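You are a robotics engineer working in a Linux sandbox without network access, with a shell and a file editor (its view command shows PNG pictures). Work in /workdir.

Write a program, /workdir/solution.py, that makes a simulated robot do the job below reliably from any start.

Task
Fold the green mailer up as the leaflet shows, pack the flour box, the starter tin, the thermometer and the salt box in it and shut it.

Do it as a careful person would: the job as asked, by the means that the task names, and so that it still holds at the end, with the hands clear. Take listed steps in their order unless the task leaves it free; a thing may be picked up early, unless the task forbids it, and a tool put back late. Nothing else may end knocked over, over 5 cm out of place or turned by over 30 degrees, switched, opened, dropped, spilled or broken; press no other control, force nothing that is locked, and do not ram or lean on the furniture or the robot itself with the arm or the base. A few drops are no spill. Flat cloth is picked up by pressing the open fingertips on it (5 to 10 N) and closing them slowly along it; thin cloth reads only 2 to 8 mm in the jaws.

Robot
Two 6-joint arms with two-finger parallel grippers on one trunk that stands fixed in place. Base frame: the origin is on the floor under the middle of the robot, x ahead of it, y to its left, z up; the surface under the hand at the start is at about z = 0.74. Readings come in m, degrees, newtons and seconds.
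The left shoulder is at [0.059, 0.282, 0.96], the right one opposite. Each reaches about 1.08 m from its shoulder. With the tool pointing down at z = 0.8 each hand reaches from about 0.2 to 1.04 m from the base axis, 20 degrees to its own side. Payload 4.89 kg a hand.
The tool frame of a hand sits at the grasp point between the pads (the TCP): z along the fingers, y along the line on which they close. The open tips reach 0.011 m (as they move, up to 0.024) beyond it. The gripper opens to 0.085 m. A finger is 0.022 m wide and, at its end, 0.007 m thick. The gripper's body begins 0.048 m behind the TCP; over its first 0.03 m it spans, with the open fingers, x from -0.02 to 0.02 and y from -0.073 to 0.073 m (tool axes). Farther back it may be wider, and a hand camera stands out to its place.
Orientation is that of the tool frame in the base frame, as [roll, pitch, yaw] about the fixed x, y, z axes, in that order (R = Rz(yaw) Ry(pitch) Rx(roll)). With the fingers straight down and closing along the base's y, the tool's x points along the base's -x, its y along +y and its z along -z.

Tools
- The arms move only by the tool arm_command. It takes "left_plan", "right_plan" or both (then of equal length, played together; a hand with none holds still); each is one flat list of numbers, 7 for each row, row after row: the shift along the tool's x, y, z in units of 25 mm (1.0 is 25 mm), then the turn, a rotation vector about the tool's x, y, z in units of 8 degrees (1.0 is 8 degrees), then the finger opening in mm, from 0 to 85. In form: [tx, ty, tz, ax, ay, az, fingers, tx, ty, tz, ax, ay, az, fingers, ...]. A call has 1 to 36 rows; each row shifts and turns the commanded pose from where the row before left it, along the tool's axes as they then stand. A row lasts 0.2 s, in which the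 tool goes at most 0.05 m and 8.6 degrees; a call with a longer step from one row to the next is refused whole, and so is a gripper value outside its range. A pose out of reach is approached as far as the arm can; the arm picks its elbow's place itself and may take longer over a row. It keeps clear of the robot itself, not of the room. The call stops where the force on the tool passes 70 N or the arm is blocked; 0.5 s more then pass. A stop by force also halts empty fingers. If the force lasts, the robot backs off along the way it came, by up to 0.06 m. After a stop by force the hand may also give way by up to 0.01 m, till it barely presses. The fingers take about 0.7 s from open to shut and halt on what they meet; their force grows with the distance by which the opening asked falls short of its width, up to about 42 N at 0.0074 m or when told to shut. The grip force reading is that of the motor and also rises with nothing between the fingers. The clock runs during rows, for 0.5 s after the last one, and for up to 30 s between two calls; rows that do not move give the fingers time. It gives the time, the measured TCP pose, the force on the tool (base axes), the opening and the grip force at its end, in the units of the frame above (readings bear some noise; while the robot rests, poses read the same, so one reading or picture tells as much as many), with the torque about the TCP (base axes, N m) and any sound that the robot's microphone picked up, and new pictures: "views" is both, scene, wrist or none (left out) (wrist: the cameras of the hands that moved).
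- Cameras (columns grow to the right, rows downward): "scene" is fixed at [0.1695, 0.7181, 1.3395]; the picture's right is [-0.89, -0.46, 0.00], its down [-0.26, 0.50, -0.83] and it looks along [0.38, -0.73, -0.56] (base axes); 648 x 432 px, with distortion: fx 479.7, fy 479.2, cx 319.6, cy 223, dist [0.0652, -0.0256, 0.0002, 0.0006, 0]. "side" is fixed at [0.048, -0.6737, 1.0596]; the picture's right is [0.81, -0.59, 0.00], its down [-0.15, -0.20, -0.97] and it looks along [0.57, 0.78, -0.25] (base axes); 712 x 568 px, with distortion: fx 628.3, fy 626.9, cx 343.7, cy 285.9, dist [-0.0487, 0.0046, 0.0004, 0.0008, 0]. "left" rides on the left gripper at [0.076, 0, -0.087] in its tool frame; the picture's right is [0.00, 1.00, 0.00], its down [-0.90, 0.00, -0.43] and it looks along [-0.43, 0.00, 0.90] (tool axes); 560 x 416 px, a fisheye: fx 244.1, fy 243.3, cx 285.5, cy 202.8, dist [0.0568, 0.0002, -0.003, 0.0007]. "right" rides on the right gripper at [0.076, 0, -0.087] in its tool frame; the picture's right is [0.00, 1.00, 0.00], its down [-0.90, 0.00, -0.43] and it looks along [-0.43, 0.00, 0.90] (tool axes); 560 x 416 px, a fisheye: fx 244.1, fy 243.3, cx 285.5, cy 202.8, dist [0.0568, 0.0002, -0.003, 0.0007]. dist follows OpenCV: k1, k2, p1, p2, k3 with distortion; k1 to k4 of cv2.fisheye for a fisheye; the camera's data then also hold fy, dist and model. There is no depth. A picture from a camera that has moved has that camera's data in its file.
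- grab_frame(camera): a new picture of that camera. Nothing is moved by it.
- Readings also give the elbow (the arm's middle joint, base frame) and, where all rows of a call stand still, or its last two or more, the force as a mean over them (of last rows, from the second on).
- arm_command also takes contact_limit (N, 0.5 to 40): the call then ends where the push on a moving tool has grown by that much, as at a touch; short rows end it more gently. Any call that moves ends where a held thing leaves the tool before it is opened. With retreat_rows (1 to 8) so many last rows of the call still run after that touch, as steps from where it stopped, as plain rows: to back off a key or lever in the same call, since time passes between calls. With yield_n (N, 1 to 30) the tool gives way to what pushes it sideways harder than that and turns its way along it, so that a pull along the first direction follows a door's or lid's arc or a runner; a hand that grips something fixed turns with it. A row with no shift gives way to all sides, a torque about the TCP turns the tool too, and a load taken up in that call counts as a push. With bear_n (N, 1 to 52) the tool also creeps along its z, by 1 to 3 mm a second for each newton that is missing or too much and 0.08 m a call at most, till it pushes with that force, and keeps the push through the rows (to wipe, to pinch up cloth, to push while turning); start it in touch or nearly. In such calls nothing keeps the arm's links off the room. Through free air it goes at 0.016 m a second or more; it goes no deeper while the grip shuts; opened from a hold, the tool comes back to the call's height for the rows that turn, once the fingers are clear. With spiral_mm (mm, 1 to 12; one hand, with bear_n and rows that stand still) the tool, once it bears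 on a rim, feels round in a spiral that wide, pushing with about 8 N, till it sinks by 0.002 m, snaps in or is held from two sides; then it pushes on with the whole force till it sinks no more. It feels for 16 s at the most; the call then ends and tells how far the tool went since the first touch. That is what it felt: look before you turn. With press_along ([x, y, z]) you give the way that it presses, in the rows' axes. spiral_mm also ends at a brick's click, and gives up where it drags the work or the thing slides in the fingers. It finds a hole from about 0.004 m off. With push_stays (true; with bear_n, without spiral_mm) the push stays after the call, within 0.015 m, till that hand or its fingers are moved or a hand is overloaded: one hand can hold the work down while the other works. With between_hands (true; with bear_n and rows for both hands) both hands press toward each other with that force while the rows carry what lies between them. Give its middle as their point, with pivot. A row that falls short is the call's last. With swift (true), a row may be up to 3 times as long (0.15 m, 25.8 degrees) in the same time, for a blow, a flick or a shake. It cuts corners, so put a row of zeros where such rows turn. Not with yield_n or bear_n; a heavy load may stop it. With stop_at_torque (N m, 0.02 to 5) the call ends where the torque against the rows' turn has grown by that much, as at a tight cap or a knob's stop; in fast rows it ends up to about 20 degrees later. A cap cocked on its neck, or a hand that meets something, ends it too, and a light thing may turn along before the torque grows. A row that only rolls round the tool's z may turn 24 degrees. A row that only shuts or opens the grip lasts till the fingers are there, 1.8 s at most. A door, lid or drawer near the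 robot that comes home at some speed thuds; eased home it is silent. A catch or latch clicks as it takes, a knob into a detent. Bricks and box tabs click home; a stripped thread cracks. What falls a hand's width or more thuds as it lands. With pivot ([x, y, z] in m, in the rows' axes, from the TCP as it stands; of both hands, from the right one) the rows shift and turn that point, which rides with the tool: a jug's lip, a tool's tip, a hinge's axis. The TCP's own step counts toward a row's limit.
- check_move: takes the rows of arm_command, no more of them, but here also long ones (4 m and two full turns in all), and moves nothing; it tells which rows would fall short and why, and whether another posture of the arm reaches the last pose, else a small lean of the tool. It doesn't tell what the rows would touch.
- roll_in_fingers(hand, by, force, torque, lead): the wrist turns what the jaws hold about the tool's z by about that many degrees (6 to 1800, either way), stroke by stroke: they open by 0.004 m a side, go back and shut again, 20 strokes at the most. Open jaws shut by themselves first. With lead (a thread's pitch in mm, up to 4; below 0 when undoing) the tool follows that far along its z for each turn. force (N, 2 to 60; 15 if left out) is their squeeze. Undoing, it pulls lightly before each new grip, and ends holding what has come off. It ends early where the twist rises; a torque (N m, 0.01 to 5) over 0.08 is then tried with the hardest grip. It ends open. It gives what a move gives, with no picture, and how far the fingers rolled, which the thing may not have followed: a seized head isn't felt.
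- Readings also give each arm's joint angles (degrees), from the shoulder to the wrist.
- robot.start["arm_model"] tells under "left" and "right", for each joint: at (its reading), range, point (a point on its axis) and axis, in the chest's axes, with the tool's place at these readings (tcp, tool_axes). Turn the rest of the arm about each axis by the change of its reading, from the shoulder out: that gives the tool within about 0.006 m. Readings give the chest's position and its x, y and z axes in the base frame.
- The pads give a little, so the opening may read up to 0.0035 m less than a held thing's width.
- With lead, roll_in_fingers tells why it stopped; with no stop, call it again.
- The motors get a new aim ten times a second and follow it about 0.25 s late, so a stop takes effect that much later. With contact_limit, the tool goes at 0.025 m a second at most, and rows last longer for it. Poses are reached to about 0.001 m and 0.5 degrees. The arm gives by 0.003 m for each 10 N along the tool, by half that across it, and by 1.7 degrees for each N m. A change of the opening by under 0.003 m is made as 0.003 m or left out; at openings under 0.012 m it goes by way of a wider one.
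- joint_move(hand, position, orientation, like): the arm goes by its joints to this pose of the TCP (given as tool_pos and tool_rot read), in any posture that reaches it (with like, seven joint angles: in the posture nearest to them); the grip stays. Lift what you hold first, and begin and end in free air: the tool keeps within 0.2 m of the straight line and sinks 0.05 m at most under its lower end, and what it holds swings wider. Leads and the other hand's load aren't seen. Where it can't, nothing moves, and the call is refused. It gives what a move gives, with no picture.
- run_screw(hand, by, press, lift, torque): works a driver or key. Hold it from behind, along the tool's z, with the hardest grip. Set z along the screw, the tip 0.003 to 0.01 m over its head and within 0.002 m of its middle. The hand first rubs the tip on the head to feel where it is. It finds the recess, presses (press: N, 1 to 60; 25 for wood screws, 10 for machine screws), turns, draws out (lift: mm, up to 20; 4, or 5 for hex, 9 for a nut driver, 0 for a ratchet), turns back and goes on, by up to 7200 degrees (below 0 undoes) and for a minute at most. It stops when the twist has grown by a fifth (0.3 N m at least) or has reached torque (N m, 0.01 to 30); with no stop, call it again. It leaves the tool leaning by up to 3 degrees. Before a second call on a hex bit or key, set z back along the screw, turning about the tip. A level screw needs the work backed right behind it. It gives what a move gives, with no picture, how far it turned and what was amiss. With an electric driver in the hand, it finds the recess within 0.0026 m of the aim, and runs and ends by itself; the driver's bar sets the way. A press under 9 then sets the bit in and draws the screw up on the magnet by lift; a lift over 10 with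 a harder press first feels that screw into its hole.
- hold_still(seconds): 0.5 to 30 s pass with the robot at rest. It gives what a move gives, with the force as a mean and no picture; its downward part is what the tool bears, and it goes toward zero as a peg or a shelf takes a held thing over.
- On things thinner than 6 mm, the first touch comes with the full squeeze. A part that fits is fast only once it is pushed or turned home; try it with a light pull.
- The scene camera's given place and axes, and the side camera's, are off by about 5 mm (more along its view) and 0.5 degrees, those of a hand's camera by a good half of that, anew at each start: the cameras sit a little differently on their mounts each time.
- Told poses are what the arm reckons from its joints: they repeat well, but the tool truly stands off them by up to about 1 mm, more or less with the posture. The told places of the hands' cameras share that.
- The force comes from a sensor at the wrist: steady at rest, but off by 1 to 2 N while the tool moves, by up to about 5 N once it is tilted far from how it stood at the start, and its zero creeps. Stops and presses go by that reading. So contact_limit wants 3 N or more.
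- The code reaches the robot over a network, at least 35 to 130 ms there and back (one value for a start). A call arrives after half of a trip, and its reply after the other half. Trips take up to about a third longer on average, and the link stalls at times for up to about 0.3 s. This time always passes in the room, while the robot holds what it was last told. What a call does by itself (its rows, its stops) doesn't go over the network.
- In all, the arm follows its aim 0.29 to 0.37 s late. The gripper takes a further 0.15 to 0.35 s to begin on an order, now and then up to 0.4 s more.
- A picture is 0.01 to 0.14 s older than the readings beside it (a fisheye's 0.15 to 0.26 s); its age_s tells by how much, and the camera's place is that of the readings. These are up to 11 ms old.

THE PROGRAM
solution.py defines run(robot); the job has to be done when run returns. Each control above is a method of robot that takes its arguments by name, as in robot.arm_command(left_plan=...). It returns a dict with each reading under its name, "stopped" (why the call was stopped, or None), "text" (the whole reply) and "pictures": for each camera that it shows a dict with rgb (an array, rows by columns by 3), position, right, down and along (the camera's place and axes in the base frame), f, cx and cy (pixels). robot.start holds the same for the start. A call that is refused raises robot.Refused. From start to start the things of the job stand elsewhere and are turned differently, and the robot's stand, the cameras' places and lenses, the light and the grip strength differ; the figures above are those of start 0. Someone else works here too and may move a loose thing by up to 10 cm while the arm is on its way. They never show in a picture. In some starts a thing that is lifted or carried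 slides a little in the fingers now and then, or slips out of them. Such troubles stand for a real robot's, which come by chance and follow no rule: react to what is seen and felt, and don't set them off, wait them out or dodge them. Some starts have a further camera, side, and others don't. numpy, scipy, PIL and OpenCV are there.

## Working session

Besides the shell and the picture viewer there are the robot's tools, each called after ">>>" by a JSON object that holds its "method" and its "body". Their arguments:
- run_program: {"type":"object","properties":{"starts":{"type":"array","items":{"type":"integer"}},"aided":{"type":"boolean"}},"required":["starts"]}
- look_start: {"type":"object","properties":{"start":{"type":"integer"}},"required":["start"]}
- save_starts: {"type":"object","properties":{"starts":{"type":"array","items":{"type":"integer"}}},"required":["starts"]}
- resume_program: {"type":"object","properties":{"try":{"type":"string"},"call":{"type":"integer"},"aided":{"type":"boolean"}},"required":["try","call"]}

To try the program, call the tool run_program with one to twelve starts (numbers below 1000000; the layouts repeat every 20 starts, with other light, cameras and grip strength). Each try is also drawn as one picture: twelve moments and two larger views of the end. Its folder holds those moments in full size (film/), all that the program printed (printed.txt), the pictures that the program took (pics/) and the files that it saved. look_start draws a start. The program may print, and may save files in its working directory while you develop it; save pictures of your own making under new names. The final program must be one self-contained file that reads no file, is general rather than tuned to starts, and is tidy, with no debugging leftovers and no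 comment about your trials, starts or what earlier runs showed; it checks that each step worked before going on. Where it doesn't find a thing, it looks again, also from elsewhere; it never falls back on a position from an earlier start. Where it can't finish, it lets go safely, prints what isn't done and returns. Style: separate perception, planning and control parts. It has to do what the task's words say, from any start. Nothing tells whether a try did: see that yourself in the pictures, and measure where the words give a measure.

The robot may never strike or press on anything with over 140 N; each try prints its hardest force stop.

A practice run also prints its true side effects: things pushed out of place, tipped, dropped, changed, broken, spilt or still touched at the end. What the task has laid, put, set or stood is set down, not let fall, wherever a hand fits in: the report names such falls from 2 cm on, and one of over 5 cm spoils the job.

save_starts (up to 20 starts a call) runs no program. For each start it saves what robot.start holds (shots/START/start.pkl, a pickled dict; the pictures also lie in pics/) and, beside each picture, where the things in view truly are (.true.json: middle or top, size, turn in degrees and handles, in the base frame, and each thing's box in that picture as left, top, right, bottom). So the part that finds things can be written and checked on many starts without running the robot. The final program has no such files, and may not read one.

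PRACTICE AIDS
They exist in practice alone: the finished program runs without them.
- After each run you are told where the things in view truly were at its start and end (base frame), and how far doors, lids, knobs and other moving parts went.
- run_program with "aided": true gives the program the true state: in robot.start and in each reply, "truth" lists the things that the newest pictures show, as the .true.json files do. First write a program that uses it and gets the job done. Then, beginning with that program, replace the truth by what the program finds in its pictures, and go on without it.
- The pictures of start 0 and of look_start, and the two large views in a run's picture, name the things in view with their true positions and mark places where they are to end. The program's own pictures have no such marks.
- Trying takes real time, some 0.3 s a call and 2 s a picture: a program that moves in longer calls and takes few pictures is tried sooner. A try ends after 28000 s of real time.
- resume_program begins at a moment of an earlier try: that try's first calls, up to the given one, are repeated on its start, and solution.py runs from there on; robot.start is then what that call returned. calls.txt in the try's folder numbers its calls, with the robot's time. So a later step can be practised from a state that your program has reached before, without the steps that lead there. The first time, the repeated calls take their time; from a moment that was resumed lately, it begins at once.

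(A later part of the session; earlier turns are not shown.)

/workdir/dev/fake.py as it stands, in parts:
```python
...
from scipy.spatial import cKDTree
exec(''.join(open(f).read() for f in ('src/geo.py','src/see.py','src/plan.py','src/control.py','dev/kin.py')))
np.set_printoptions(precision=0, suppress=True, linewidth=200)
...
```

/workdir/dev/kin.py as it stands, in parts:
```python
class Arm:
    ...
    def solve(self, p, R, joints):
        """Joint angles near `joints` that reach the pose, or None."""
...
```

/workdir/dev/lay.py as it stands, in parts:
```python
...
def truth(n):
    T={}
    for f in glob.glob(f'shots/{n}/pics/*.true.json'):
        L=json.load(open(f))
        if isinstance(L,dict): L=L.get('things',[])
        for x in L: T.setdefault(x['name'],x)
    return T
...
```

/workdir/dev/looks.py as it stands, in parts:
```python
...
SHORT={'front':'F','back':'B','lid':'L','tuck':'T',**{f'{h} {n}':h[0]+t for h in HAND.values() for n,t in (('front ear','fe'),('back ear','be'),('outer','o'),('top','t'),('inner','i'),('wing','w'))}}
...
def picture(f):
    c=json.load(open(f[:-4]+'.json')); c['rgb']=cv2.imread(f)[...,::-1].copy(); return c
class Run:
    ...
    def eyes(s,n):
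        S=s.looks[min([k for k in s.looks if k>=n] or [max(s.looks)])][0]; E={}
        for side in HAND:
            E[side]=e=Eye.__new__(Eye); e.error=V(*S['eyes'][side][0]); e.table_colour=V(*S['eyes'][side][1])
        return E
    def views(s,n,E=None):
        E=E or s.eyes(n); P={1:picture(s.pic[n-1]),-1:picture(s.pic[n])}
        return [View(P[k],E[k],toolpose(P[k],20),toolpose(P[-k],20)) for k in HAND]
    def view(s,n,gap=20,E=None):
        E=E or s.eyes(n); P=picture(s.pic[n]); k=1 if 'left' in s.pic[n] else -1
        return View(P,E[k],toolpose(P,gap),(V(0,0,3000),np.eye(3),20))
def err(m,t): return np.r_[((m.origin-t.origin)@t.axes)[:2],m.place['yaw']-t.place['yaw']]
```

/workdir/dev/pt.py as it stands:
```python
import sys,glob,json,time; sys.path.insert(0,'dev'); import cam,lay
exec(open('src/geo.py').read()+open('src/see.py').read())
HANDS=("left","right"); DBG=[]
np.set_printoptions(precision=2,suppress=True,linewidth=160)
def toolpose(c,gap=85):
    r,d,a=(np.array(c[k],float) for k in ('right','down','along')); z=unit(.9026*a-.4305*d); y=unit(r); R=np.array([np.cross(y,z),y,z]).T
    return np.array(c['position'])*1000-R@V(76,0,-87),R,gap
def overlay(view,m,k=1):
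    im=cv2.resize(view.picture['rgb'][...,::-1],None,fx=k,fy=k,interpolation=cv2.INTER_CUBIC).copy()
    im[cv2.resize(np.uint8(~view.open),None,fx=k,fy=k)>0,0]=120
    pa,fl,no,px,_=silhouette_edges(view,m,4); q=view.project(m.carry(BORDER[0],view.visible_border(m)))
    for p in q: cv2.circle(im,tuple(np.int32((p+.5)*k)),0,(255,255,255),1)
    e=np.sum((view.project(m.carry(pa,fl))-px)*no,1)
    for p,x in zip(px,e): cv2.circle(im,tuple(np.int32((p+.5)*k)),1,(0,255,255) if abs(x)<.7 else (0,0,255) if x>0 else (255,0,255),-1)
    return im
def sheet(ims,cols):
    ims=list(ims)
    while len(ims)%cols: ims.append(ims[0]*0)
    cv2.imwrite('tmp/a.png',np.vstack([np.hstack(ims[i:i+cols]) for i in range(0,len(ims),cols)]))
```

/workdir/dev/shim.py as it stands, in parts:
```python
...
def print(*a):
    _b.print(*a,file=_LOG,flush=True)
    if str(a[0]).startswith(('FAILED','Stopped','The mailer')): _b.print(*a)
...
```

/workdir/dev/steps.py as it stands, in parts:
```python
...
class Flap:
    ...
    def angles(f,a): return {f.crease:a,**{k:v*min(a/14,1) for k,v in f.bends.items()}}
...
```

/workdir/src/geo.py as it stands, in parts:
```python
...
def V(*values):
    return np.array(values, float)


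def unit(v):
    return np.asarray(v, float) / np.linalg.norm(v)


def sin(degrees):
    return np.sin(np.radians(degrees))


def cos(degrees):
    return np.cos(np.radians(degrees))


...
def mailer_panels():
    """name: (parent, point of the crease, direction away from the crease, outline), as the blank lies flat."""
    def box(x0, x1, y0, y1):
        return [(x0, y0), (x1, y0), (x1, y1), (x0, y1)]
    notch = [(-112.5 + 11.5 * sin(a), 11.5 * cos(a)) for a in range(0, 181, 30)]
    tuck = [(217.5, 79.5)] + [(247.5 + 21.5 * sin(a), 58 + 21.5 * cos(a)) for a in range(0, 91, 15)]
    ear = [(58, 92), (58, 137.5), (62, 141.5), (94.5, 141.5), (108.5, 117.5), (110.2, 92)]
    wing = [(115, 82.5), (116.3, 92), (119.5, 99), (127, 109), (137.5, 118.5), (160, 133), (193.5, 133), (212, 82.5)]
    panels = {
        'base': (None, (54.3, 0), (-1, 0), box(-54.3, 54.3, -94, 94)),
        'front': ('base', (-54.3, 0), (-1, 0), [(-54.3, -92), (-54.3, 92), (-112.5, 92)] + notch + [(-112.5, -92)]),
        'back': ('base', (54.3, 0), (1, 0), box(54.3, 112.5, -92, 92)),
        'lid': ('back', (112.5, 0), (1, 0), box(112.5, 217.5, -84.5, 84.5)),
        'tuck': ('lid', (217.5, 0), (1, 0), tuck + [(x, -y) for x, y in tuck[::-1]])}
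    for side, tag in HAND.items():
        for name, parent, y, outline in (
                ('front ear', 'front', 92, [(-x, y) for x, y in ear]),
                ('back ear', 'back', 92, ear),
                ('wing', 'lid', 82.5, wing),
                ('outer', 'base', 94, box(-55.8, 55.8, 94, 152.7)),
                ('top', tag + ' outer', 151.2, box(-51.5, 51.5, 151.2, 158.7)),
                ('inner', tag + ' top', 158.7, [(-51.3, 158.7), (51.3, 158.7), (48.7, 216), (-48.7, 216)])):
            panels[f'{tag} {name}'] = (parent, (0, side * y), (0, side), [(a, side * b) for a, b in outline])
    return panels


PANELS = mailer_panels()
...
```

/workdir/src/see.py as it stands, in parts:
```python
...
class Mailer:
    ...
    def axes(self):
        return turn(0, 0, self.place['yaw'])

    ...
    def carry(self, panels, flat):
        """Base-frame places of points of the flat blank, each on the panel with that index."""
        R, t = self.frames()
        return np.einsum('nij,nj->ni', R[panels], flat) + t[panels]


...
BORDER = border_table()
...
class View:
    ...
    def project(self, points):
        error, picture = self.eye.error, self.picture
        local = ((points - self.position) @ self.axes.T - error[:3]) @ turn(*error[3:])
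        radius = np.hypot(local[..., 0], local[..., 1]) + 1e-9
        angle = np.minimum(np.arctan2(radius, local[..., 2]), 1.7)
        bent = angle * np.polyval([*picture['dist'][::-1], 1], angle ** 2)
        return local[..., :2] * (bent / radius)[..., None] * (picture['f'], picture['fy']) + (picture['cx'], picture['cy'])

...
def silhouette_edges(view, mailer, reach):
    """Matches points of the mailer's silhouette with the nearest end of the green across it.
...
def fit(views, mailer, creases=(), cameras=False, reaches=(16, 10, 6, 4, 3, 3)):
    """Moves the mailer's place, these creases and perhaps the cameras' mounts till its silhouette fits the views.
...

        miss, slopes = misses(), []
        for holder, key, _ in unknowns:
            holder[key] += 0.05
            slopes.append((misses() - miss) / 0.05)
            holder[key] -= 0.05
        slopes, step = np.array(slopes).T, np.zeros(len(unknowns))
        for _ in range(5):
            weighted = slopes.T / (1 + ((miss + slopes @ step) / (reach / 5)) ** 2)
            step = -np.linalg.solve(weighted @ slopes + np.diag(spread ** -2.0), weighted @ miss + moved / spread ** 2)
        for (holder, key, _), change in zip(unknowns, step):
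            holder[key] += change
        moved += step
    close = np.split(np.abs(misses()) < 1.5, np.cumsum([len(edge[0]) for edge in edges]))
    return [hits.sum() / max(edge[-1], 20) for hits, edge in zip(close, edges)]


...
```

```bash
cd /workdir; cat > dev/bundle.py <<'E'
exec(open('dev/looks.py').read())
from collections import defaultdict
NAMES=list(PANELS)
def bundle(r,verbose=True):
    E=r.eyes(10**6); sets=[]
    print('start',*[e.error.copy() for e in E.values()])
    for n,(S,m,t) in r.looks.items():
        if n<20 or abs(m.angles['front']-t.angles['front'])>8: continue
        t=copy.deepcopy(t); t.place['z']=740; sets.append((n,r.views(n,E),t))
    sets=sets[:14]
    G=[k for k in sorted(r.pic) if 11<k<21]; sets[0][1].extend(r.view(k,85,E) for k in G)
    U=[(e.error,i,4 if i<3 else .5) for e in E.values() for i in range(6)]; own=[None]*12
    for j,(n,vs,t) in enumerate(sets):
        u=[(t.place,'x',.1),(t.place,'y',.1),(t.place,'yaw',.1)]+[(t.angles,k,.3) for k in ('front','back','lid','tuck','left wing','right wing')]; U+=u; own+=[j]*len(u)
    sp=V(*[u[2] for u in U]); moved=np.zeros(len(U))
    for reach in (6,4,4,3):
        ed=[[silhouette_edges(v,t,reach) for v in vs] for n,vs,t in sets]
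        def ms(j): n,vs,t=sets[j]; return np.concatenate([np.sum((v.project(t.carry(e[0],e[1]))-e[3])*e[2],1) for v,e in zip(vs,ed[j])])
        M=[ms(j) for j in range(len(sets))]; J=[]
        for (h,k,_),o in zip(U,own):
            h[k]+=.05; J.append(np.concatenate([(ms(j)-M[j])/.05 if o in(None,j) else 0*M[j] for j in range(len(sets))])); h[k]-=.05
        J=np.array(J).T; miss=np.concatenate(M); st=np.zeros(len(U))
        for _ in range(5):
            W=J.T/(1+((miss+J@st)/(reach/3))**2); st=-np.linalg.solve(W@J+np.diag(sp**-2.),W@miss+moved/sp**2)
        for (h,k,_),c in zip(U,st): h[k]+=c
        moved+=st
    print('bundle',*[e.error for e in E.values()])
    return sets,E
if __name__=='__main__':
  for name in sys.argv[1:]:
    r=Run(name); sets,E=bundle(r); acc=defaultdict(list)
    for n,vs,t in sets:
        m=copy.deepcopy(t); fit(vs,m,[k for k in ('front','back') if m.angles[k]>10]); print(n,err(m,r.looks[n][2]),end='; ')
        for i,v in enumerate(vs[:2]):
            pa,fl,no,px,_=silhouette_edges(v,t,4); e=np.sum((v.project(t.carry(pa,fl))-px)*no,1)
            for a,f,x in zip(pa,fl,e):
                j=np.flatnonzero(BORDER[0]==a); j=j[np.argmin(np.linalg.norm(BORDER[1][j]+BORDER[2][j]/2-f[:2],axis=1))]; d=BORDER[2][j]
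                ax='x' if abs(d[1])>abs(d[0]) else 'y'; c=f[0] if ax=='x' else f[1]
                st='flat' if t.angles['back']<60 else 'built' if t.angles['left outer']>80 and t.angles['right outer']>80 else 'up'
                acc[(st,NAMES[a],ax,int(round(c/12)*12),'LR'[i])].append(x)
    print()
    for st in ('flat','up','built'):
        k0=[k for k in sorted(acc) if k[0]==st and len(acc[k])>(25 if st!='built' else 15)]
        print(st,'; '.join(f"{SHORT.get(k[1],k[1])} {k[2]}{k[3]}{k[4]} {np.median(acc[k]):+.1f}" for k in k0))
E
python3 dev/bundle.py 039_start16 039_start6
```

```text
start [ 1.03 -1.11 -4.96  0.12 -0.02  0.41] [ 1.76 -0.28 -6.29  0.24 -0.25 -0.1 ]
bundle [ 0.08 -8.38 -5.91 -0.87  0.34  0.24] [-4.12 -1.56 -4.19 -0.07  0.19 -0.38]
23 [-0.79 -0.45  0.2 ]; 43 [-0.23 -0.23  0.01]; 81 [-0.11 -0.53 -0.13]; 98 [-0.   -0.05  0.11]; 114 [-0.01  0.38 -0.25]; 126 [ 0.17  0.67 -0.13]; 144 [-0.17  0.82 -0.14]; 162 [-0.24  0.93  0.18]; 177 [-0.28  0.6  -0.13]; 202 [-0.26  0.26 -0.06]; 227 [-0.37  0.38 -0.18]; 235 [-0.09  0.29  0.08]; 265 [0.17 0.52 0.16]; 288 [-0.13  0.07  0.19]; 
flat F x-108L -0.2; F x-108R +0.0; lfe x-108L -0.2; lfe x-108R -0.0; li x-48L +0.3; li x-48R -0.2; li x48R +0.5; li y216L -0.0; li y216R -0.3; lw y132R +0.2; rfe x-108L +0.2; rfe x-108R +0.1; ri x-48L -0.0; ri x-48R +0.3; ri x48L +0.3; ri x48R +0.1; ri y-216L +0.1; ri y-216R -0.4
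up base x-60L -0.6; base x-60R -0.6; F x-108L -0.4; F x-108R +0.4; F x-60L +0.5; F y-96R -1.0; lfe x-108R +1.9; lfe y96R -0.1; lfe y144R +0.7; li x-48L +0.2; li x-48R -0.3; li x48R +0.6; li y216L +0.1; li y216R -0.5; lo x-60L +0.1; lo x-60R -0.5; lw x120R +1.4; lw y120R +1.2; lw y132R +1.3; rbe y-96R +1.3; rfe x-108R -0.2; rfe y-96R +0.2; ri x-48L +0.0; ri x-48R +0.2; ri x48L +0.3; ri x48R +0.3; ri y-216L -0.0; ri y-216R -0.0; ro x-60L -0.1; ro x-60R +0.2; ro x60R +0.6; ro y-156L -1.1; rw x120L +1.1; rw x204L +0.9; rw x204R +0.4; rw y-132L +0.5; rw y-132R +1.2; rw y-120L +1.0; T x264L +0.8; T x264R +0.2; T y-84L +0.6; T y-84R +0.0; T y84R +1.8
built base x-60L -0.8; base x-60R -1.2; base y-96R -0.6; base y96L +0.2; F x-108R +0.2; F x-60L +0.3; F y-96L +0.7; lfe y96R -0.1; lo x-60R +0.8; lo y96L +1.3; lo y156R -1.0; lt y156R -0.2; lw x120R +1.3; lw y120R +1.0; lw y132R +1.0; rfe y-96L -0.6; ro x-60L +0.7; ro x-60R +0.6; ro x60R +1.3; ro y-156L -1.2; ro y-96R +0.7; rt y-156L -0.7; rw x120L +1.4; rw x204L +1.1; rw x204R +0.4; rw y-132L +0.6; rw y-132R +1.1; rw y-120L +1.0; rw y-120R +1.3; T x264L +0.5; T x264R +0.1; T y-84R +0.2; T y84R +1.7
start [-1.06  1.34  1.03  0.07  0.1  -0.32] [-1.81 -0.32 -1.9  -0.03  0.08 -0.48]
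bundle [ 2.66  2.07  1.89 -0.04 -0.13  0.02] [-0.98 -4.61 -4.03 -0.55 -0.14 -0.16]
23 [-0.34  0.27  0.16]; 43 [-0.03 -0.12  0.22]; 62 [-0.13  0.31 -0.07]; 79 [ 0.06 -0.11 -0.09]; 95 [ 0.03 -0.63  0.25]; 107 [-0.1  -1.1   0.24]; 125 [-0.31 -0.9   0.32]; 143 [ 0.   -0.67 -0.04]; 158 [ 0.24 -1.18  0.16]; 184 [-0.28  0.27  0.14]; 214 [-0.2  -0.31 -0.03]; 246 [-0.32 -0.82 -0.01]; 278 [-0.51 -1.35  0.28]; 
flat F x-108L -0.1; F x-108R -0.0; lfe x-108L +0.1; lfe x-108R -0.1; li x-48L +0.3; li x-48R +0.3; li x48L +0.1; li x48R +0.1; li y216L +0.6; li y216R -0.4; rfe x-108L -0.1; rfe x-108R -0.3; ri x-48L +0.1; ri x-48R +0.3; ri x48L +0.3; ri y-216L -0.2; ri y-216R +0.1; rw y-132L +0.0
up base x-60L +3.0; base x-60R -0.6; F x-108L +0.5; F x-108R -0.0; F x-60R +0.4; F y-96L -0.8; F y-12L +0.5; F y12L +1.4; F y96L -0.9; F y96R -0.3; lfe x-108L -0.8; lfe y96L +0.2; li x-48L -0.0; li x-48R +0.3; li x48L +0.4; li x48R +0.2; li y156R -0.1; li y216L +0.4; li y216R -0.2; lo x-60L +0.2; lo x-60R +0.0; lo x60L +0.6; lo y156L -0.7; lt y156L +0.2; lt y156R +3.1; lw x120R +1.0; lw x204L +0.0; lw x204R +0.4; lw y120R +0.4; lw y132L +1.4; lw y132R -0.0; L y84L -0.7; rfe x-108L +1.0; rfe y-144L +0.2; rfe y-96L +0.2; ri x-48L -0.1; ri x-48R +0.1; ri x48L +0.3; ri x48R -0.4; ri y-216L -0.6; ri y-216R +0.2; ro x-60L -0.9; ro x-60R -0.0; rw x120L +1.0; rw y-132L +1.0; rw y-120L +1.3; T x264L -0.0; T x264R +0.4; T y-84L +1.8; T y72L +0.8; T y84L +0.4; T y84R +0.3
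built 
```

```bash
cd /workdir; cat > tmp/t.py <<'E'
exec(open('dev/looks.py').read())
src=open('src/see.py').read()
NAMES=list(PANELS)
_se=silhouette_edges
def variant(scale,skip=()):
    g=dict(globals()); exec(src.replace('(reach / 5)',scale),g)
    se=g['silhouette_edges']
    def s2(v,m,reach):
        r=se(v,m,reach); k=~np.isin(r[0],[NAMES.index(x) for x in skip if m.angles['back']>60]); return (*[a[k] for a in r[:4]],r[4])
    g['silhouette_edges']=s2; return g['fit']
LID=('lid','tuck','left wing','right wing')
for name in ('039_start16','039_start6'):
    r=Run(name); L=[(n,r.views(n),t) for n,(S,m,t) in list(r.looks.items())[2:16:1] if n not in (62,)]
    for tag,f in (('now',variant('(reach / 5)')),('soft',variant('(reach / 2)')),('nolid',variant('(reach / 5)',LID)),('soft nolid',variant('(reach / 2)',LID))):
        out=[]
        for n,vs,t in L:
            m=copy.deepcopy(t); f(vs,m,[k for k in ('front','back') if m.angles[k]>10]); out.append(err(m,t))
        print(tag); print(np.array(out).T.round(1))
    for i in (0,1):
        out=[]
        for n,vs,t in L:
            m=copy.deepcopy(t); variant('(reach / 2)')(vs[i:i+1],m,[k for k in ('front','back') if m.angles[k]>10]); out.append(err(m,t))
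        print('single',i); print(np.array(out).T.round(1))
E
python3 tmp/t.py; ./lg 039_start6 158 183;  ./lg 039_start16 177 226 | grep -v 'r \[.*l \[' | cut -c1-110
```

```text
now
[[-0.1 -0.3 -0.1  0.1  0.3  0.4  0.1 -0.   0.   0.   0.1  0.4  0.7]
 [ 0.7  1.   0.6  1.7  2.   3.7  3.5  3.3  3.5  5.   4.8  4.5  5.2]
 [-0.1 -0.3 -0.4 -0.2 -0.5 -0.4 -0.4 -0.1 -0.4 -0.4 -0.5 -0.4 -0.2]]
soft
[[-0.1 -0.4 -0.1  0.3  0.6  0.6  0.2 -0.   0.   0.2  0.1  0.2  0.7]
 [ 0.7  1.   0.8  1.6  2.   3.   3.1  3.1  2.4  4.2  4.5  4.   4.9]
 [-0.1 -0.3 -0.4 -0.2 -0.5 -0.4 -0.5 -0.1 -0.4 -0.4 -0.6 -0.3 -0.5]]
nolid
[[-0.1 -0.3 -0.1 -0.1  0.2  0.2 -0.  -0.2 -0.1 -0.2 -0.5 -0.7 -0.1]
 [ 0.7  1.   0.6  1.4  1.5  3.4  2.   1.   1.1  3.5  4.5  4.2  4.8]
 [-0.1 -0.3 -0.4 -0.2 -0.5 -0.4 -0.4 -0.1 -0.4 -0.4 -0.5 -0.1  0. ]]
soft nolid
[[-0.1 -0.4 -0.1 -0.1  0.3  0.3 -0.1 -0.2 -0.1 -0.1 -0.5 -0.5 -0.2]
 [ 0.7  1.   0.8  1.4  1.8  2.3  1.6  0.9  1.   3.1  3.9  3.3  4.1]
 [-0.1 -0.3 -0.4 -0.2 -0.5 -0.4 -0.4 -0.1 -0.4 -0.4 -0.3 -0.2  0. ]]
single 0
[[-0.1 -0.   0.3  0.4  0.6  0.7  0.4  0.2  0.3  0.7 -0.1 -0.   0.5]
 [-0.9 -0.8 -1.7 -0.9  0.2 -0.3 -0.6 -0.9 -0.5 -2.3 -2.5 -2.1 -2.4]
 [-0.  -0.3 -0.4 -0.  -0.3 -0.2 -0.4 -0.2 -0.4 -0.3  0.3  0.7  0.4]]
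single 1
[[-0.  -0.3 -0.2  0.5  4.9  0.6 -0.2 -0.5 -0.2 -0.7  1.7  1.1  1.7]
 [ 2.   2.3  2.9  3.   2.7  4.   4.3  4.4  3.6  4.7  4.7  4.4  5. ]
 [-0.1 -0.3 -0.4 -0.3 -1.5 -0.5 -0.4 -0.  -0.5 -0.5 -0.8 -0.5 -0.7]]
now
[[-0.2 -0.5 -0.3 -0.  -0.3 -0.5 -0.3  0.  -0.4 -0.3 -0.5 -0.7]
 [-1.3 -1.5 -1.  -2.4 -2.1 -2.6 -2.5 -2.6 -1.8 -2.8 -3.7 -3.8]
 [ 0.5  0.6  0.3  0.6  0.6  0.7  0.3  0.5  0.5  0.3  0.4  0.6]]
soft
[[-0.2 -0.5 -0.1  0.1 -0.1 -0.4 -0.2 -0.  -0.4 -0.4 -0.5 -0.7]
 [-1.3 -1.5 -1.2 -2.  -2.6 -2.4 -2.5 -2.2 -1.6 -2.6 -3.4 -3.8]
 [ 0.5  0.6  0.2  0.6  0.6  0.7  0.3  0.5  0.5  0.3  0.4  0.7]]
nolid
[[-0.2 -0.5 -0.5 -0.3 -0.4 -0.5 -0.4 -0.1 -0.5 -0.4 -0.5 -0.7]
 [-1.3 -1.5 -0.8 -1.9 -1.9 -1.4 -1.  -1.6 -0.6 -2.  -2.5 -3.6]
 [ 0.5  0.6  0.3  0.6  0.6  0.7  0.3  0.5  0.4  0.3  0.3  0.6]]
soft nolid
[[-0.2 -0.5 -0.5 -0.2 -0.3 -0.6 -0.4 -0.3 -0.5 -0.5 -0.5 -0.8]
 [-1.3 -1.5 -1.  -1.8 -2.2 -1.4 -1.1 -1.4 -0.9 -2.1 -2.8 -3.6]
 [ 0.5  0.6  0.3  0.6  0.6  0.7  0.3  0.4  0.4  0.3  0.3  0.6]]
single 0
[[-0.2 -0.3  0.1  4.3 -0.7 -0.6 -0.7 -0.1 -0.8 -0.5 -0.8 -0.9]
 [-2.5 -2.7 -3.  -2.6 -3.7 -3.6 -3.5 -3.7 -2.7 -2.7 -3.  -3.6]
 [ 0.5  0.6  0.3  1.4  0.5  0.7  0.3  0.5  0.5  0.3  0.3  0.6]]
single 1
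[[-0.1 -0.3  0.3 -0.2  0.2 -0.4 -0.   0.1 -0.1 -0.5 -0.3 -0.5]
 [ 0.  -0.1  0.9 -0.5 -0.5 -0.3  0.4 -0.4  0.6 -9.1 -8.6 -8.5]
 [ 0.4  0.6  0.2  0.5  0.5  0.7  0.4  0.5  0.4  0.5  0.4  0.8]]
LOOK [158] t355 q [0.86] at 552.0 33.6 2.5 err [-0.  -2.6] 0.5 | F=92/90 B=93/92 lfe=80/86 lbe=80/85 rfe=80/80 rbe=80/82
DO [158] roll_side_wall 1
[159] r [-53.3 -71.3  93.4] F[-1.5  1.   1.5] g43.9
[160] r [-53.1 -48.6  54.7] F[-1.5  0.7  1.7] g43.9
[161] r [-53.1 -48.6  54.8] F[-1.1  0.7  1.7] g2.9
[164] l [-11.5 252.7 143.4] F[ 2.4 -5.6  1.9] g0.0
[165] l [-11.7 273.1  43.3] F[ 2.5 -5.8  1.4] g0.0 r [-53.4 -63.1  64.8] F[-1.   1.7  1.7] g2.9
[166] l [-12.  212.8  42.9] F[ 2.3 -5.2  1.3] g0.0
[167] r [-53.  -47.9  55.3] F[-2.4  0.4  3.2] g2.9
[168] l [-12.3  74.5  84.9] F[ 0.5 -0.8  2.7] g42.4
[169] l [-12.6  75.8  50.5] F[ 0.3 -0.8  3.5] g42.4
[170] l [-12.5  87.2  43.6] F[ 0.7 -3.6  6.3] g23.2
[171] l [-12.6  89.8  44.4] F[ 0.3 -4.5  7. ] g19.2
[172] l [-12.3  89.3  41.2] F[-6.9  0.1 43.8] g19.6
[173] l [-13.   90.3  31.1] F[-0.2 -1.   0.6] g30.4
[174] l [-3.9 89.9 92. ] F[-0.1 -0.8  1.2] g0.0
[175] l [-3.9 89.7 86.1] F[-4.5  2.5 26.9] g0.0
[176] l [-3.9 89.6 86. ] F[-4.1  0.9 35.7] g0.0
[177] l [-4.3 90.5 91.2] F[ 0.3 -0.3  0. ] g0.0
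[178] l [-14.3  90.3 129.4] F[ 0.1 -0.1  0. ] g0.0
[179] r [-53.1 -48.4  55.2] F[-0.4  0.5  0.8] g26.0
[180] r [-53.9 -95.6 130.4] F[-1.2  1.4  1.5] g26.0
[181] l [ 28.3 215.6 250.1] F[ 0.2 -0.3  1.2] g19.9 r [ -59.8 -215.2  250.6] F[-1.1  1.   0.9] g19.9
LOOK [177] t403 q [0.8] at 656.2 -63.3 -6.2 err [-0.   3.6] -0.4 | F=91/90 B=93/92 lfe=80/78 lbe=80/82 rfe=80/
DO [177] roll_side_wall -1
[178] l [-55.2  72.   91.7] F[ 0.6 -0.2 -1.2] g44.1
[179] l [-55.1  47.9  54. ] F[ 0.3  0.2 -1.3] g44.1
[180] l [-55.   48.   53.7] F[ 0.4  0.3 -1.1] g2.7
[183] r [ -11.5 -252.5  142.9] F[ 0.4 -0.9 -0.6] g0.0
[184] l [-54.8  63.1  63.5] F[ 0.  -0.2 -0.9] g2.7 r [ -11.6 -273.    43.1] F[-0.  -1.5  0.2] g0.0
[185] r [ -12.2 -212.7   43. ] F[-0.8 -1.4 -0.3] g0.0
[186] l [-54.7  48.1  54. ] F[0.3 0.1 0.4] g2.7
[187] r [-11.8 -74.   85.2] F[-0.3  0.9  1.8] g41.7
[188] r [-11.9 -75.9  50.4] F[0.4 0.2 2.6] g42.0
[189] r [-12.  -87.1  43.8] F[-0.7  3.7  5.3] g23.1
[190] r [-11.7 -91.5  44.7] F[-0.8 -3.6  9.3] g9.6
[191] ['heard: click, click']
[191] r [-11.2 -91.5  38.7] F[-4.6 -6.1 33.9] g9.6
[192] r [-12.4 -90.2  31.6] F[-0.1  0.4  0.2] g30.3
[193] r [ -3.  -89.7  91.5] F[ 0.4  1.2 -0.1] g0.0
[194] r [ -3.3 -88.9  85.7] F[-2.2  1.  24.2] g0.0
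[195] r [ -3.8 -90.1  91.3] F[ 0.   0.8 -0.2] g0.0
[196] r [-12.5 -89.9 129.4] F[-0.2  1.4 -1.3] g0.0
[197] l [-54.6  48.7  54. ] F[ 0.2  0.  -1.1] g26.1
[198] l [-55.3  95.2 129.8] F[ 0.3  0.2 -1.2] g26.1
[199] l [-60.5 214.5 250.3] F[ 0.3 -0.1  0.4] g20.1 r [  28.4 -214.3  250.4] F[-0.6  0.9 -0.3] g20.1
LOOK [202] t455 q [0.74] at 655.6 -61.0 -6.5 err [0. 5.] -0.4 | F=92/90 B=91 lfe=80/78 lbe=80/82 rfe=90/90 rbe
DO [202] roll_side_wall 1
[203] r [-56.2 -71.8  92.1] F[ 0.1 -0.8  0. ] g44.1
[204] r [-56.1 -47.9  54.5] F[-0.7 -1.  -0.8] g44.1
[205] r [-56.1 -47.9  54.6] F[-0.8 -0.9 -0.4] g2.7
[208] l [-11.  253.  142.5] F[ 0.2  1.  -1.9] g0.0
[209] l [-11.  273.5  43.4] F[ 0.1  0.9 -1.8] g0.0 r [-55.6 -62.8  64.8] F[-0.9  1.   3.3] g2.7
[210] l [-11.8 213.   43.1] F[ 0.3  0.9 -1.8] g0.0
[211] r [-55.5 -48.4  54.9] F[0.  0.  1.9] g2.7
[212] l [-11.6  74.6  84.9] F[0.7 0.3 2.2] g42.3
[213] l [-12.1  75.7  50.3] F[ 0.6 -0.   2.5] g42.9
[214] l [-12.5  82.6  45.2] F[ -1.4 -14.2   6.6] g22.5
[215] l [-11.9  88.   46.5] F[-2.9 -6.9 11.4] g9.3
[216] ['heard: click, click']
[216] l [-11.7  87.9  42.7] F[-7.9 -4.4 38.9] g9.6
[217] l [-12.2  91.   31.5] F[ 0.9  0.1 -0.2] g30.3
[218] l [-2.4 90.4 91.6] F[ 0.7  0.2 -0.1] g0.0
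[219] l [-2.4 90.7 84.2] F[-0.1  3.  18.1] g0.0
[220] l [-3.1 90.4 91.5] F[ 0.4  0.6 -0.4] g0.0
[221] l [-12.3  90.1 129.5] F[ 0.4  0.3 -0.6] g0.0
[222] r [-55.7 -48.2  54.8] F[-0.1 -0.9 -0.2] g26.1
[223] r [-55.7 -95.5 129.3] F[-0.2  0.8 -1.3] g26.1
[224] l [-61.7 215.2 250.5] F[0.1 0.1 0.4] g20.1 r [  28.7 -215.1  250.4] F[-0.9  1.2 -0.1] g20.1
```

```bash
cd /workdir; cat > tmp/t.py <<'E'
exec(open('dev/looks.py').read())
for name in ('039_start16','039_start6'):
    r=Run(name); print({k:v.split('/')[-1] for k,v in r.pic.items() if k<25})
    E=r.eyes(30); G=[k for k in sorted(r.pic) if 11<k<21]
    vs=r.views(11,E)+[r.view(k,85,E) for k in G]+r.views(23,E); S,m,t=r.looks[23]
    for v in vs:
        a=copy.deepcopy(t); q=fit([v],a); print(err(a,t),q[0].round(2),v.position,v.picture['age_s'])
    ims=[overlay(v,t,2) for v in vs[:4]]
    if '16' in name: sheet(ims,2)
E
python3 tmp/t.py
```

```text
{3: '003_left.png', 4: '005_right.png', 10: '012_left.png', 11: '013_right.png', 14: '017_left.png', 18: '022_right.png', 22: '027_left.png', 23: '028_right.png'}
[ 0.07 -0.31 -0.07] 0.99 [ 708.5  233.1 1094.6] 0.218
[-0.03  1.4  -0.09] 1.0 [ 567.3 -179.9 1093.7] 0.202
[-0.22 -0.43 -0.09] 0.98 [ 761.    64.8 1052.1] 0.244
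[-0.27  0.56  0.  ] 0.98 [ 662.  -103.  1052.2] 0.188
[-0.05 -0.63 -0.05] 1.0 [ 708.4  233.1 1094.4] 0.213
[ 0.    1.79 -0.11] 0.99 [ 563.4 -179.9 1094.4] 0.187
{3: '003_left.png', 4: '004_right.png', 10: '012_left.png', 11: '013_right.png', 14: '017_left.png', 18: '022_right.png', 22: '027_left.png', 23: '028_right.png'}
[-0.28 -2.69  0.51] 0.99 [ 406.3  226.  1094.8] 0.215
[-0.1  -0.79  0.49] 0.97 [ 346.5 -208.4 1094.1] 0.211
[-0.5  -2.33  0.38] 0.93 [ 452.4  111.1 1051.7] 0.211
[-0.48  0.8   0.6 ] 0.91 [ 469.5  -81.9 1051.2] 0.194
[-0.24 -2.03  0.52] 0.98 [ 403.4  225.2 1094.6] 0.202
[-0.1  -0.22  0.46] 0.99 [ 347.2 -209.1 1094.1] 0.211
```

View /workdir/tmp/a.png

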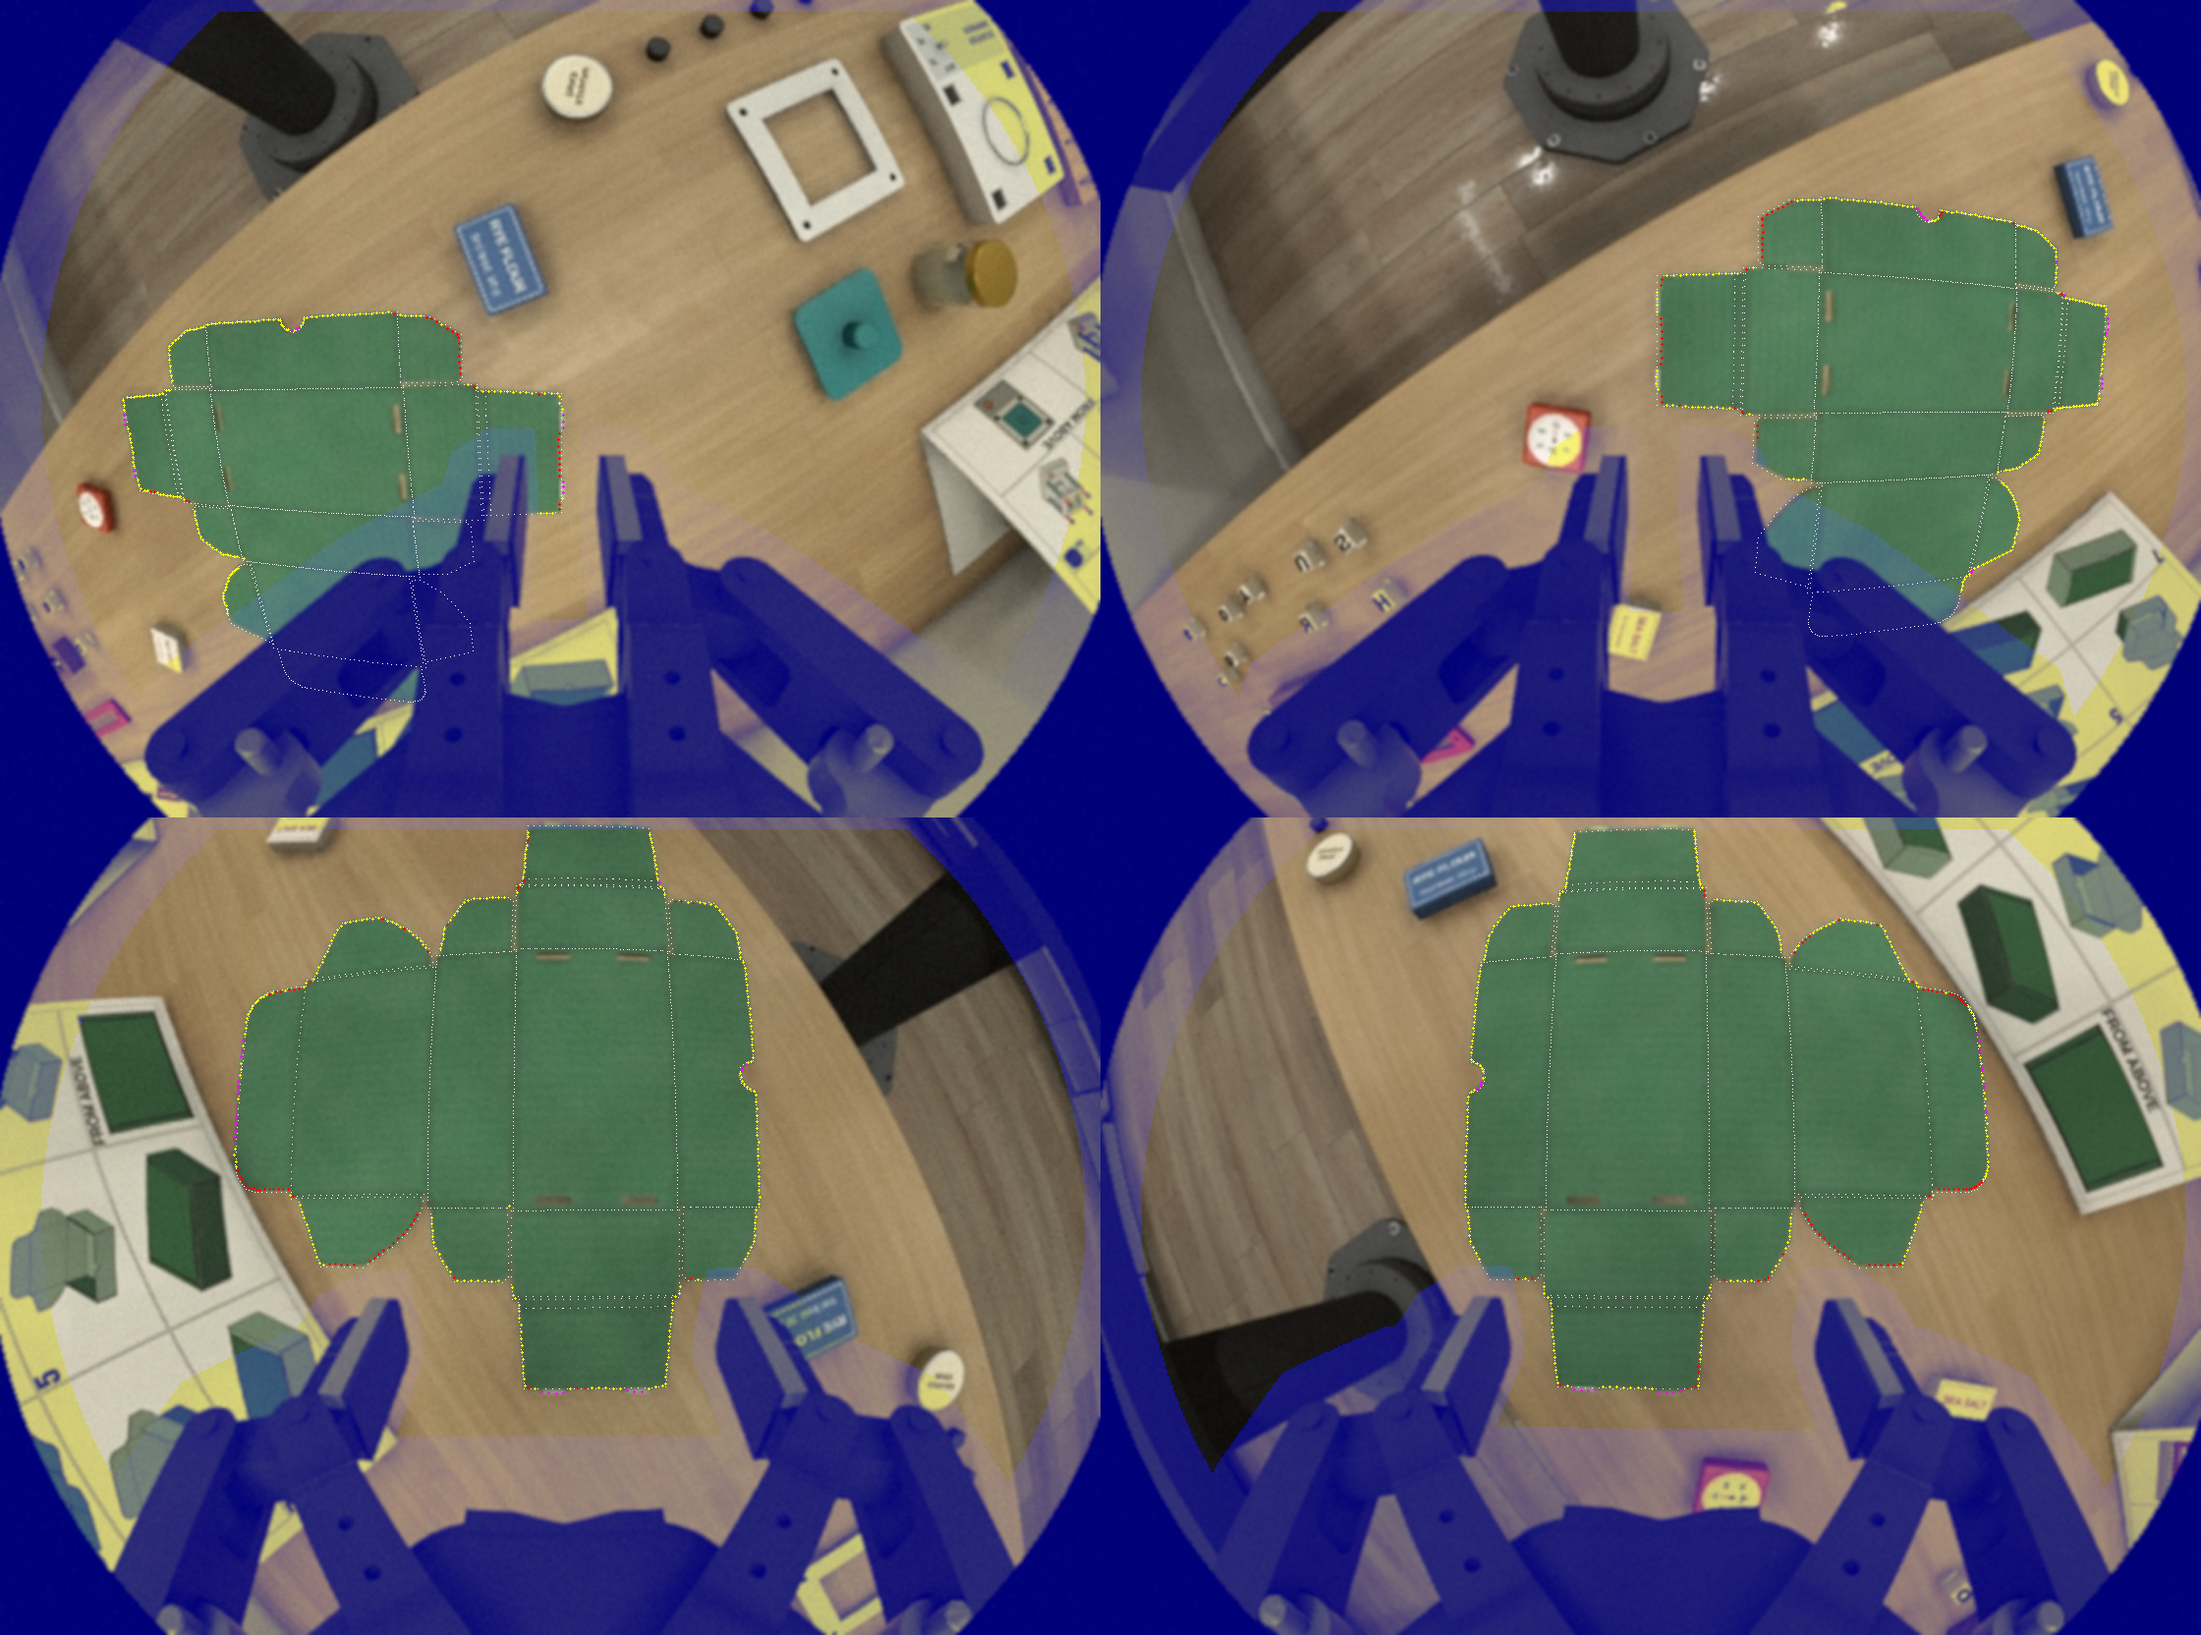

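```bash
cd /workdir; python3 - <<'E'
import sys; sys.path.insert(0,'dev'); import lay
for n in (8,16):
  for k,t in lay.truth(n).items():
    if 'mailer' in k and 'right' not in k: print(k[13:],t.get('size'),end='; ')
  print()
E
cat > dev/outline.py <<'E'
exec(open('dev/looks.py').read())
from collections import defaultdict
NAMES=list(PANELS); acc=defaultdict(list)
for name in ('037_start8','037_start6','037_start18','037_start16','039_start16','039_start6'):
    r=Run(name); n=16 if name<'039' else 23; S,m,t=r.looks[n]; E=r.eyes(n); t=copy.deepcopy(t); t.place['z']=740
    for e in E.values(): e.error[:]=0
    G=[k for k in sorted(r.pic) if n-12<k<n-2]; vs=r.views(n,E)+[r.view(k,85,E) for k in G]
    a=copy.deepcopy(t); fit(vs,a,cameras=True); out=[]
    for v in vs:
        b=copy.deepcopy(a); fit([v],b); out.append(err(b,t)[1])
        pa,fl,no,px,_=silhouette_edges(v,a,4); e=np.sum((v.project(a.carry(pa,fl))-px)*no,1)
        for p,f,x,nn in zip(pa,fl,e,no):
            P=np.array(PANELS[NAMES[p]][3],float); Q=np.roll(P,-1,0); d=Q-P; s=np.clip(((f[:2]-P)*d).sum(1)/((d*d).sum(1)+1e-9),0,1); j=np.argmin(np.linalg.norm(P+d*s[:,None]-f[:2],axis=1))
            w=unit(V(d[j][1],-d[j][0],0)); k=(v.project(a.carry([p],[f+w]))-v.project(a.carry([p],[f])))[0]@nn
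            facing=np.sign(k)*(a.axes@w)@unit(v.position-a.carry([p],[f])[0])
            mid=(P[j]+Q[j])/2; acc[(NAMES[p].split(' ',1)[-1],round(mid[0]),abs(round(mid[1])))].append((x/abs(k),facing,abs(k),x))
    print(name,err(a,t),np.array(out),*[e.error for e in E.values()])
for k in sorted(acc):
    A=np.array(acc[k])
    if len(A)>40: print(k,len(A),*[f'{tag} {np.median(A[s,0]):+.2f}' for tag,s in (('away',A[:,1]<-.25),('top',abs(A[:,1])<=.25),('facing',A[:,1]>.25)) if s.sum()>10])
E
python3 dev/outline.py
```

```text
 [0.186, 0.108, 0.003]; inside [0.142, 0.081]; left inner wall None; left wall top None; left outer wall None; left back ear None; 
 [0.186, 0.108, 0.003]; inside [0.142, 0.081]; left front ear None; front wall None; left outer wall None; back wall None; 
037_start8 [ 1.26 -0.95  0.4 ] [-2.47 -0.11 -2.06  0.09] [-0.87  1.98  0.88  0.18  0.08 -0.55] [-0.73  2.77  0.2   0.04 -0.02 -0.53]
037_start6 [-0.28 -1.18  0.49] [-2.5  -0.22 -1.96  0.71] [-1.28  1.92  1.08  0.11  0.1  -0.26] [-1.52 -0.21 -2.3  -0.01  0.04 -0.42]
037_start18 [0.53 0.91 0.01] [-0.72  2.15  0.14  2.54] [-0.89  3.99 -0.63  0.46  0.    0.27] [ 2.25  0.83  4.99 -0.17 -0.09  0.24]
037_start16 [-0.77  0.46 -0.18] [-0.54  1.48 -0.56  0.86] [ 0.99 -2.37 -4.89 -0.04  0.05  0.57] [ 1.43 -1.19 -6.36  0.21 -0.27 -0.01]
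039_start16 [-0.31  0.48 -0.07] [-0.53  1.72 -0.35  0.84] [ 0.99 -1.7  -4.85  0.03  0.01  0.43] [ 1.45 -0.57 -6.06  0.24 -0.23 -0.08]
039_start6 [-0.18 -1.29  0.42] [-2.36 -0.33 -2.13  0.96] [-1.28  2.12  0.96  0.14  0.09 -0.27] [-1.65 -0.33 -2.04 -0.01  0.06 -0.41]
('back ear', 78, 142) 260 away +0.02 top +1.91
('back ear', 102, 130) 216 away +0.45
('back ear', 109, 105) 188 away +0.01
('front', -112, 52) 816 away -0.21 top +0.25
('front', -110, 11) 95 away -1.24 top +0.54 facing +1.61
('front', -105, 8) 96 away -1.54 top -0.18 facing +0.40
('front', -102, 3) 96 away -1.02 top -0.53
('front ear', -109, 105) 288 away -0.53 top -0.01
('front ear', -102, 130) 256 away -0.06 top +1.62
('front ear', -78, 142) 295 away -0.02 top +2.60
('inner', -50, 187) 544 top +0.32
('inner', 0, 216) 719 away -0.60 top +2.25
('inner', 50, 187) 491 away +0.58 top +0.32
('lid', 165, 84) 41 away +0.87 top +2.47
('outer', -56, 123) 93 top +0.52
('outer', 0, 153) 80 away -0.19 top +1.14
('outer', 56, 123) 85 away +0.97 top +0.61
('top', -52, 155) 53 top +0.23
('top', 52, 155) 46 top +0.21
('tuck', 232, 80) 179 away +0.81 top +2.76
('tuck', 250, 79) 48 away +1.34 top +3.02
('tuck', 256, 78) 48 away +0.96 top +2.84
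('tuck', 260, 75) 48 away +1.66
('tuck', 264, 71) 48 away +1.28
('tuck', 267, 66) 48 away +0.56
('tuck', 269, 0) 288 away -0.91
('tuck', 269, 61) 48 away -0.11
('wing', 123, 104) 108 top +0.96
('wing', 132, 114) 108 away +0.21 top +0.95
('wing', 149, 126) 201 away +0.20 top +1.98
('wing', 177, 133) 206 away +0.52 top +2.51
('wing', 203, 108) 323 away +0.13
```

```bash
cd /workdir; cat > dev/ed.py <<'E'
def sub(f,a,b):
    f=f if '/' in f else f'src/{f}.py'; s=open(f).read(); assert s.count(a)==1,(f,a,s.count(a)); open(f,'w').write(s.replace(a,b))
def cut(f,a,b,new):
    f=f if '/' in f else f'src/{f}.py'; s=open(f).read(); i=s.index(a); j=s.index(b,i) if b else len(s); open(f,'w').write(s[:i]+new+s[j:])
E
python3 - <<'E'
exec(open('dev/ed.py').read())
sub('geo',"(-112.5 + 11.5 * sin(a), 11.5 * cos(a))","(-112.5 + 10.7 * sin(a), 11 * cos(a))")
sub('geo',"[(217.5, 79.5)] + [(247.5 + 21.5 * sin(a), 58 + 21.5 * cos(a))","[(217.5, 77.5)] + [(248 + 21.5 * sin(a), 56 + 21.5 * cos(a))")
sub('geo',"(58, 137.5), (62, 141.5), (94.5, 141.5), (108.5, 117.5)","(58, 136), (62, 140), (94.5, 140), (108.5, 117)")
sub('geo',"(127, 109), (137.5, 118.5), (160, 133), (193.5, 133)","(127, 108.3), (137.5, 117.6), (160, 131.3), (193.8, 131.3)")
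sub('geo',"-84.5, 84.5","-82.5, 82.5")
sub('geo',"(48.7, 216), (-48.7, 216)","(48.4, 214.5), (-48.4, 214.5)")
sub('geo',"(-51.3, 158.7), (51.3, 158.7)","(-51, 158.7), (51, 158.7)")
sub('geo',"box(-55.8, 55.8, 94, 152.7)","box(-55.3, 55.3, 94, 152.7)")
sub('see',"(reach / 5)","(reach / 3)")
E
python3 dev/outline.py
```

```text
037_start8 [ 1.51 -1.06  0.48] [-2.17  0.16 -1.35 -0.77] [-0.86  2.43  1.67  0.25  0.08 -0.64] [-0.31  3.78  1.09  0.15 -0.05 -0.56]
037_start6 [-0.07 -1.27  0.6 ] [-2.46 -0.25 -1.52 -0.92] [-0.82  1.83  2.03  0.16  0.05 -0.4 ] [-1.01  1.51 -1.48  0.16  0.   -0.48]
037_start18 [ 0.98  0.92 -0.  ] [-0.62  2.02  0.57  1.28] [-1.    5.73  0.66  0.7  -0.02  0.23] [ 2.77  2.19  5.79 -0.02 -0.12  0.29]
037_start16 [-0.54  0.5  -0.24] [-0.08  1.29  0.21  0.71] [ 0.46 -1.48 -4.14  0.05  0.11  0.56] [ 1.58 -1.28 -5.49  0.24 -0.29  0.09]
039_start16 [-0.42  0.51 -0.09] [-0.03  1.17  0.28  0.67] [ 1.07 -1.71 -4.02  0.04  0.03  0.42] [ 1.09 -1.28 -5.25  0.18 -0.22 -0.04]
039_start6 [ 0.06 -1.23  0.52] [-2.35 -0.2  -1.43 -0.91] [-1.09  2.11  1.91  0.17  0.07 -0.39] [-1.11  1.9  -1.22  0.22  0.03 -0.49]
('back ear', 78, 140) 264 away -0.72 top +0.21
('back ear', 102, 128) 216 away +0.48
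('back ear', 109, 104) 190 away +0.33
('front', -112, 52) 815 away -0.02 top +0.57
('front', -110, 10) 94 away -0.33 top +0.71 facing +1.88
('front', -105, 8) 96 away -0.44 top +0.41 facing +1.51
('front', -103, 3) 96 away -0.09 top +0.59
('front ear', -109, 104) 288 away -0.34 top +0.29
('front ear', -102, 128) 262 away -0.05 top +1.20
('front ear', -78, 140) 297 away -0.96 top +1.08
('inner', -50, 187) 555 top +0.10
('inner', 0, 214) 718 away -1.24 top +0.81
('inner', 50, 187) 501 away +0.40 top +0.13
('outer', -55, 123) 102 top +0.10
('outer', 0, 153) 59 away +0.28 top +0.81
('outer', 55, 123) 102 away +0.71 top +0.19
('top', -52, 155) 55 top +0.52
('top', 52, 155) 49 top +0.27
('tuck', 233, 78) 174 away -0.25 top +0.44
('tuck', 251, 77) 48 away +0.13 top +0.81
('tuck', 256, 76) 48 away +0.21 top +0.91
('tuck', 261, 73) 48 away +0.82
('tuck', 265, 69) 48 away +0.92
('tuck', 268, 64) 48 away +0.72
('tuck', 269, 59) 48 away +0.63
('tuck', 270, 0) 276 away +0.18
('wing', 123, 104) 108 top +0.90
('wing', 132, 113) 108 away +0.07 top +0.67
('wing', 149, 124) 209 away -0.22 top +0.46
('wing', 177, 131) 214 away -0.37 top +0.50
('wing', 203, 107) 330 away +0.64
```

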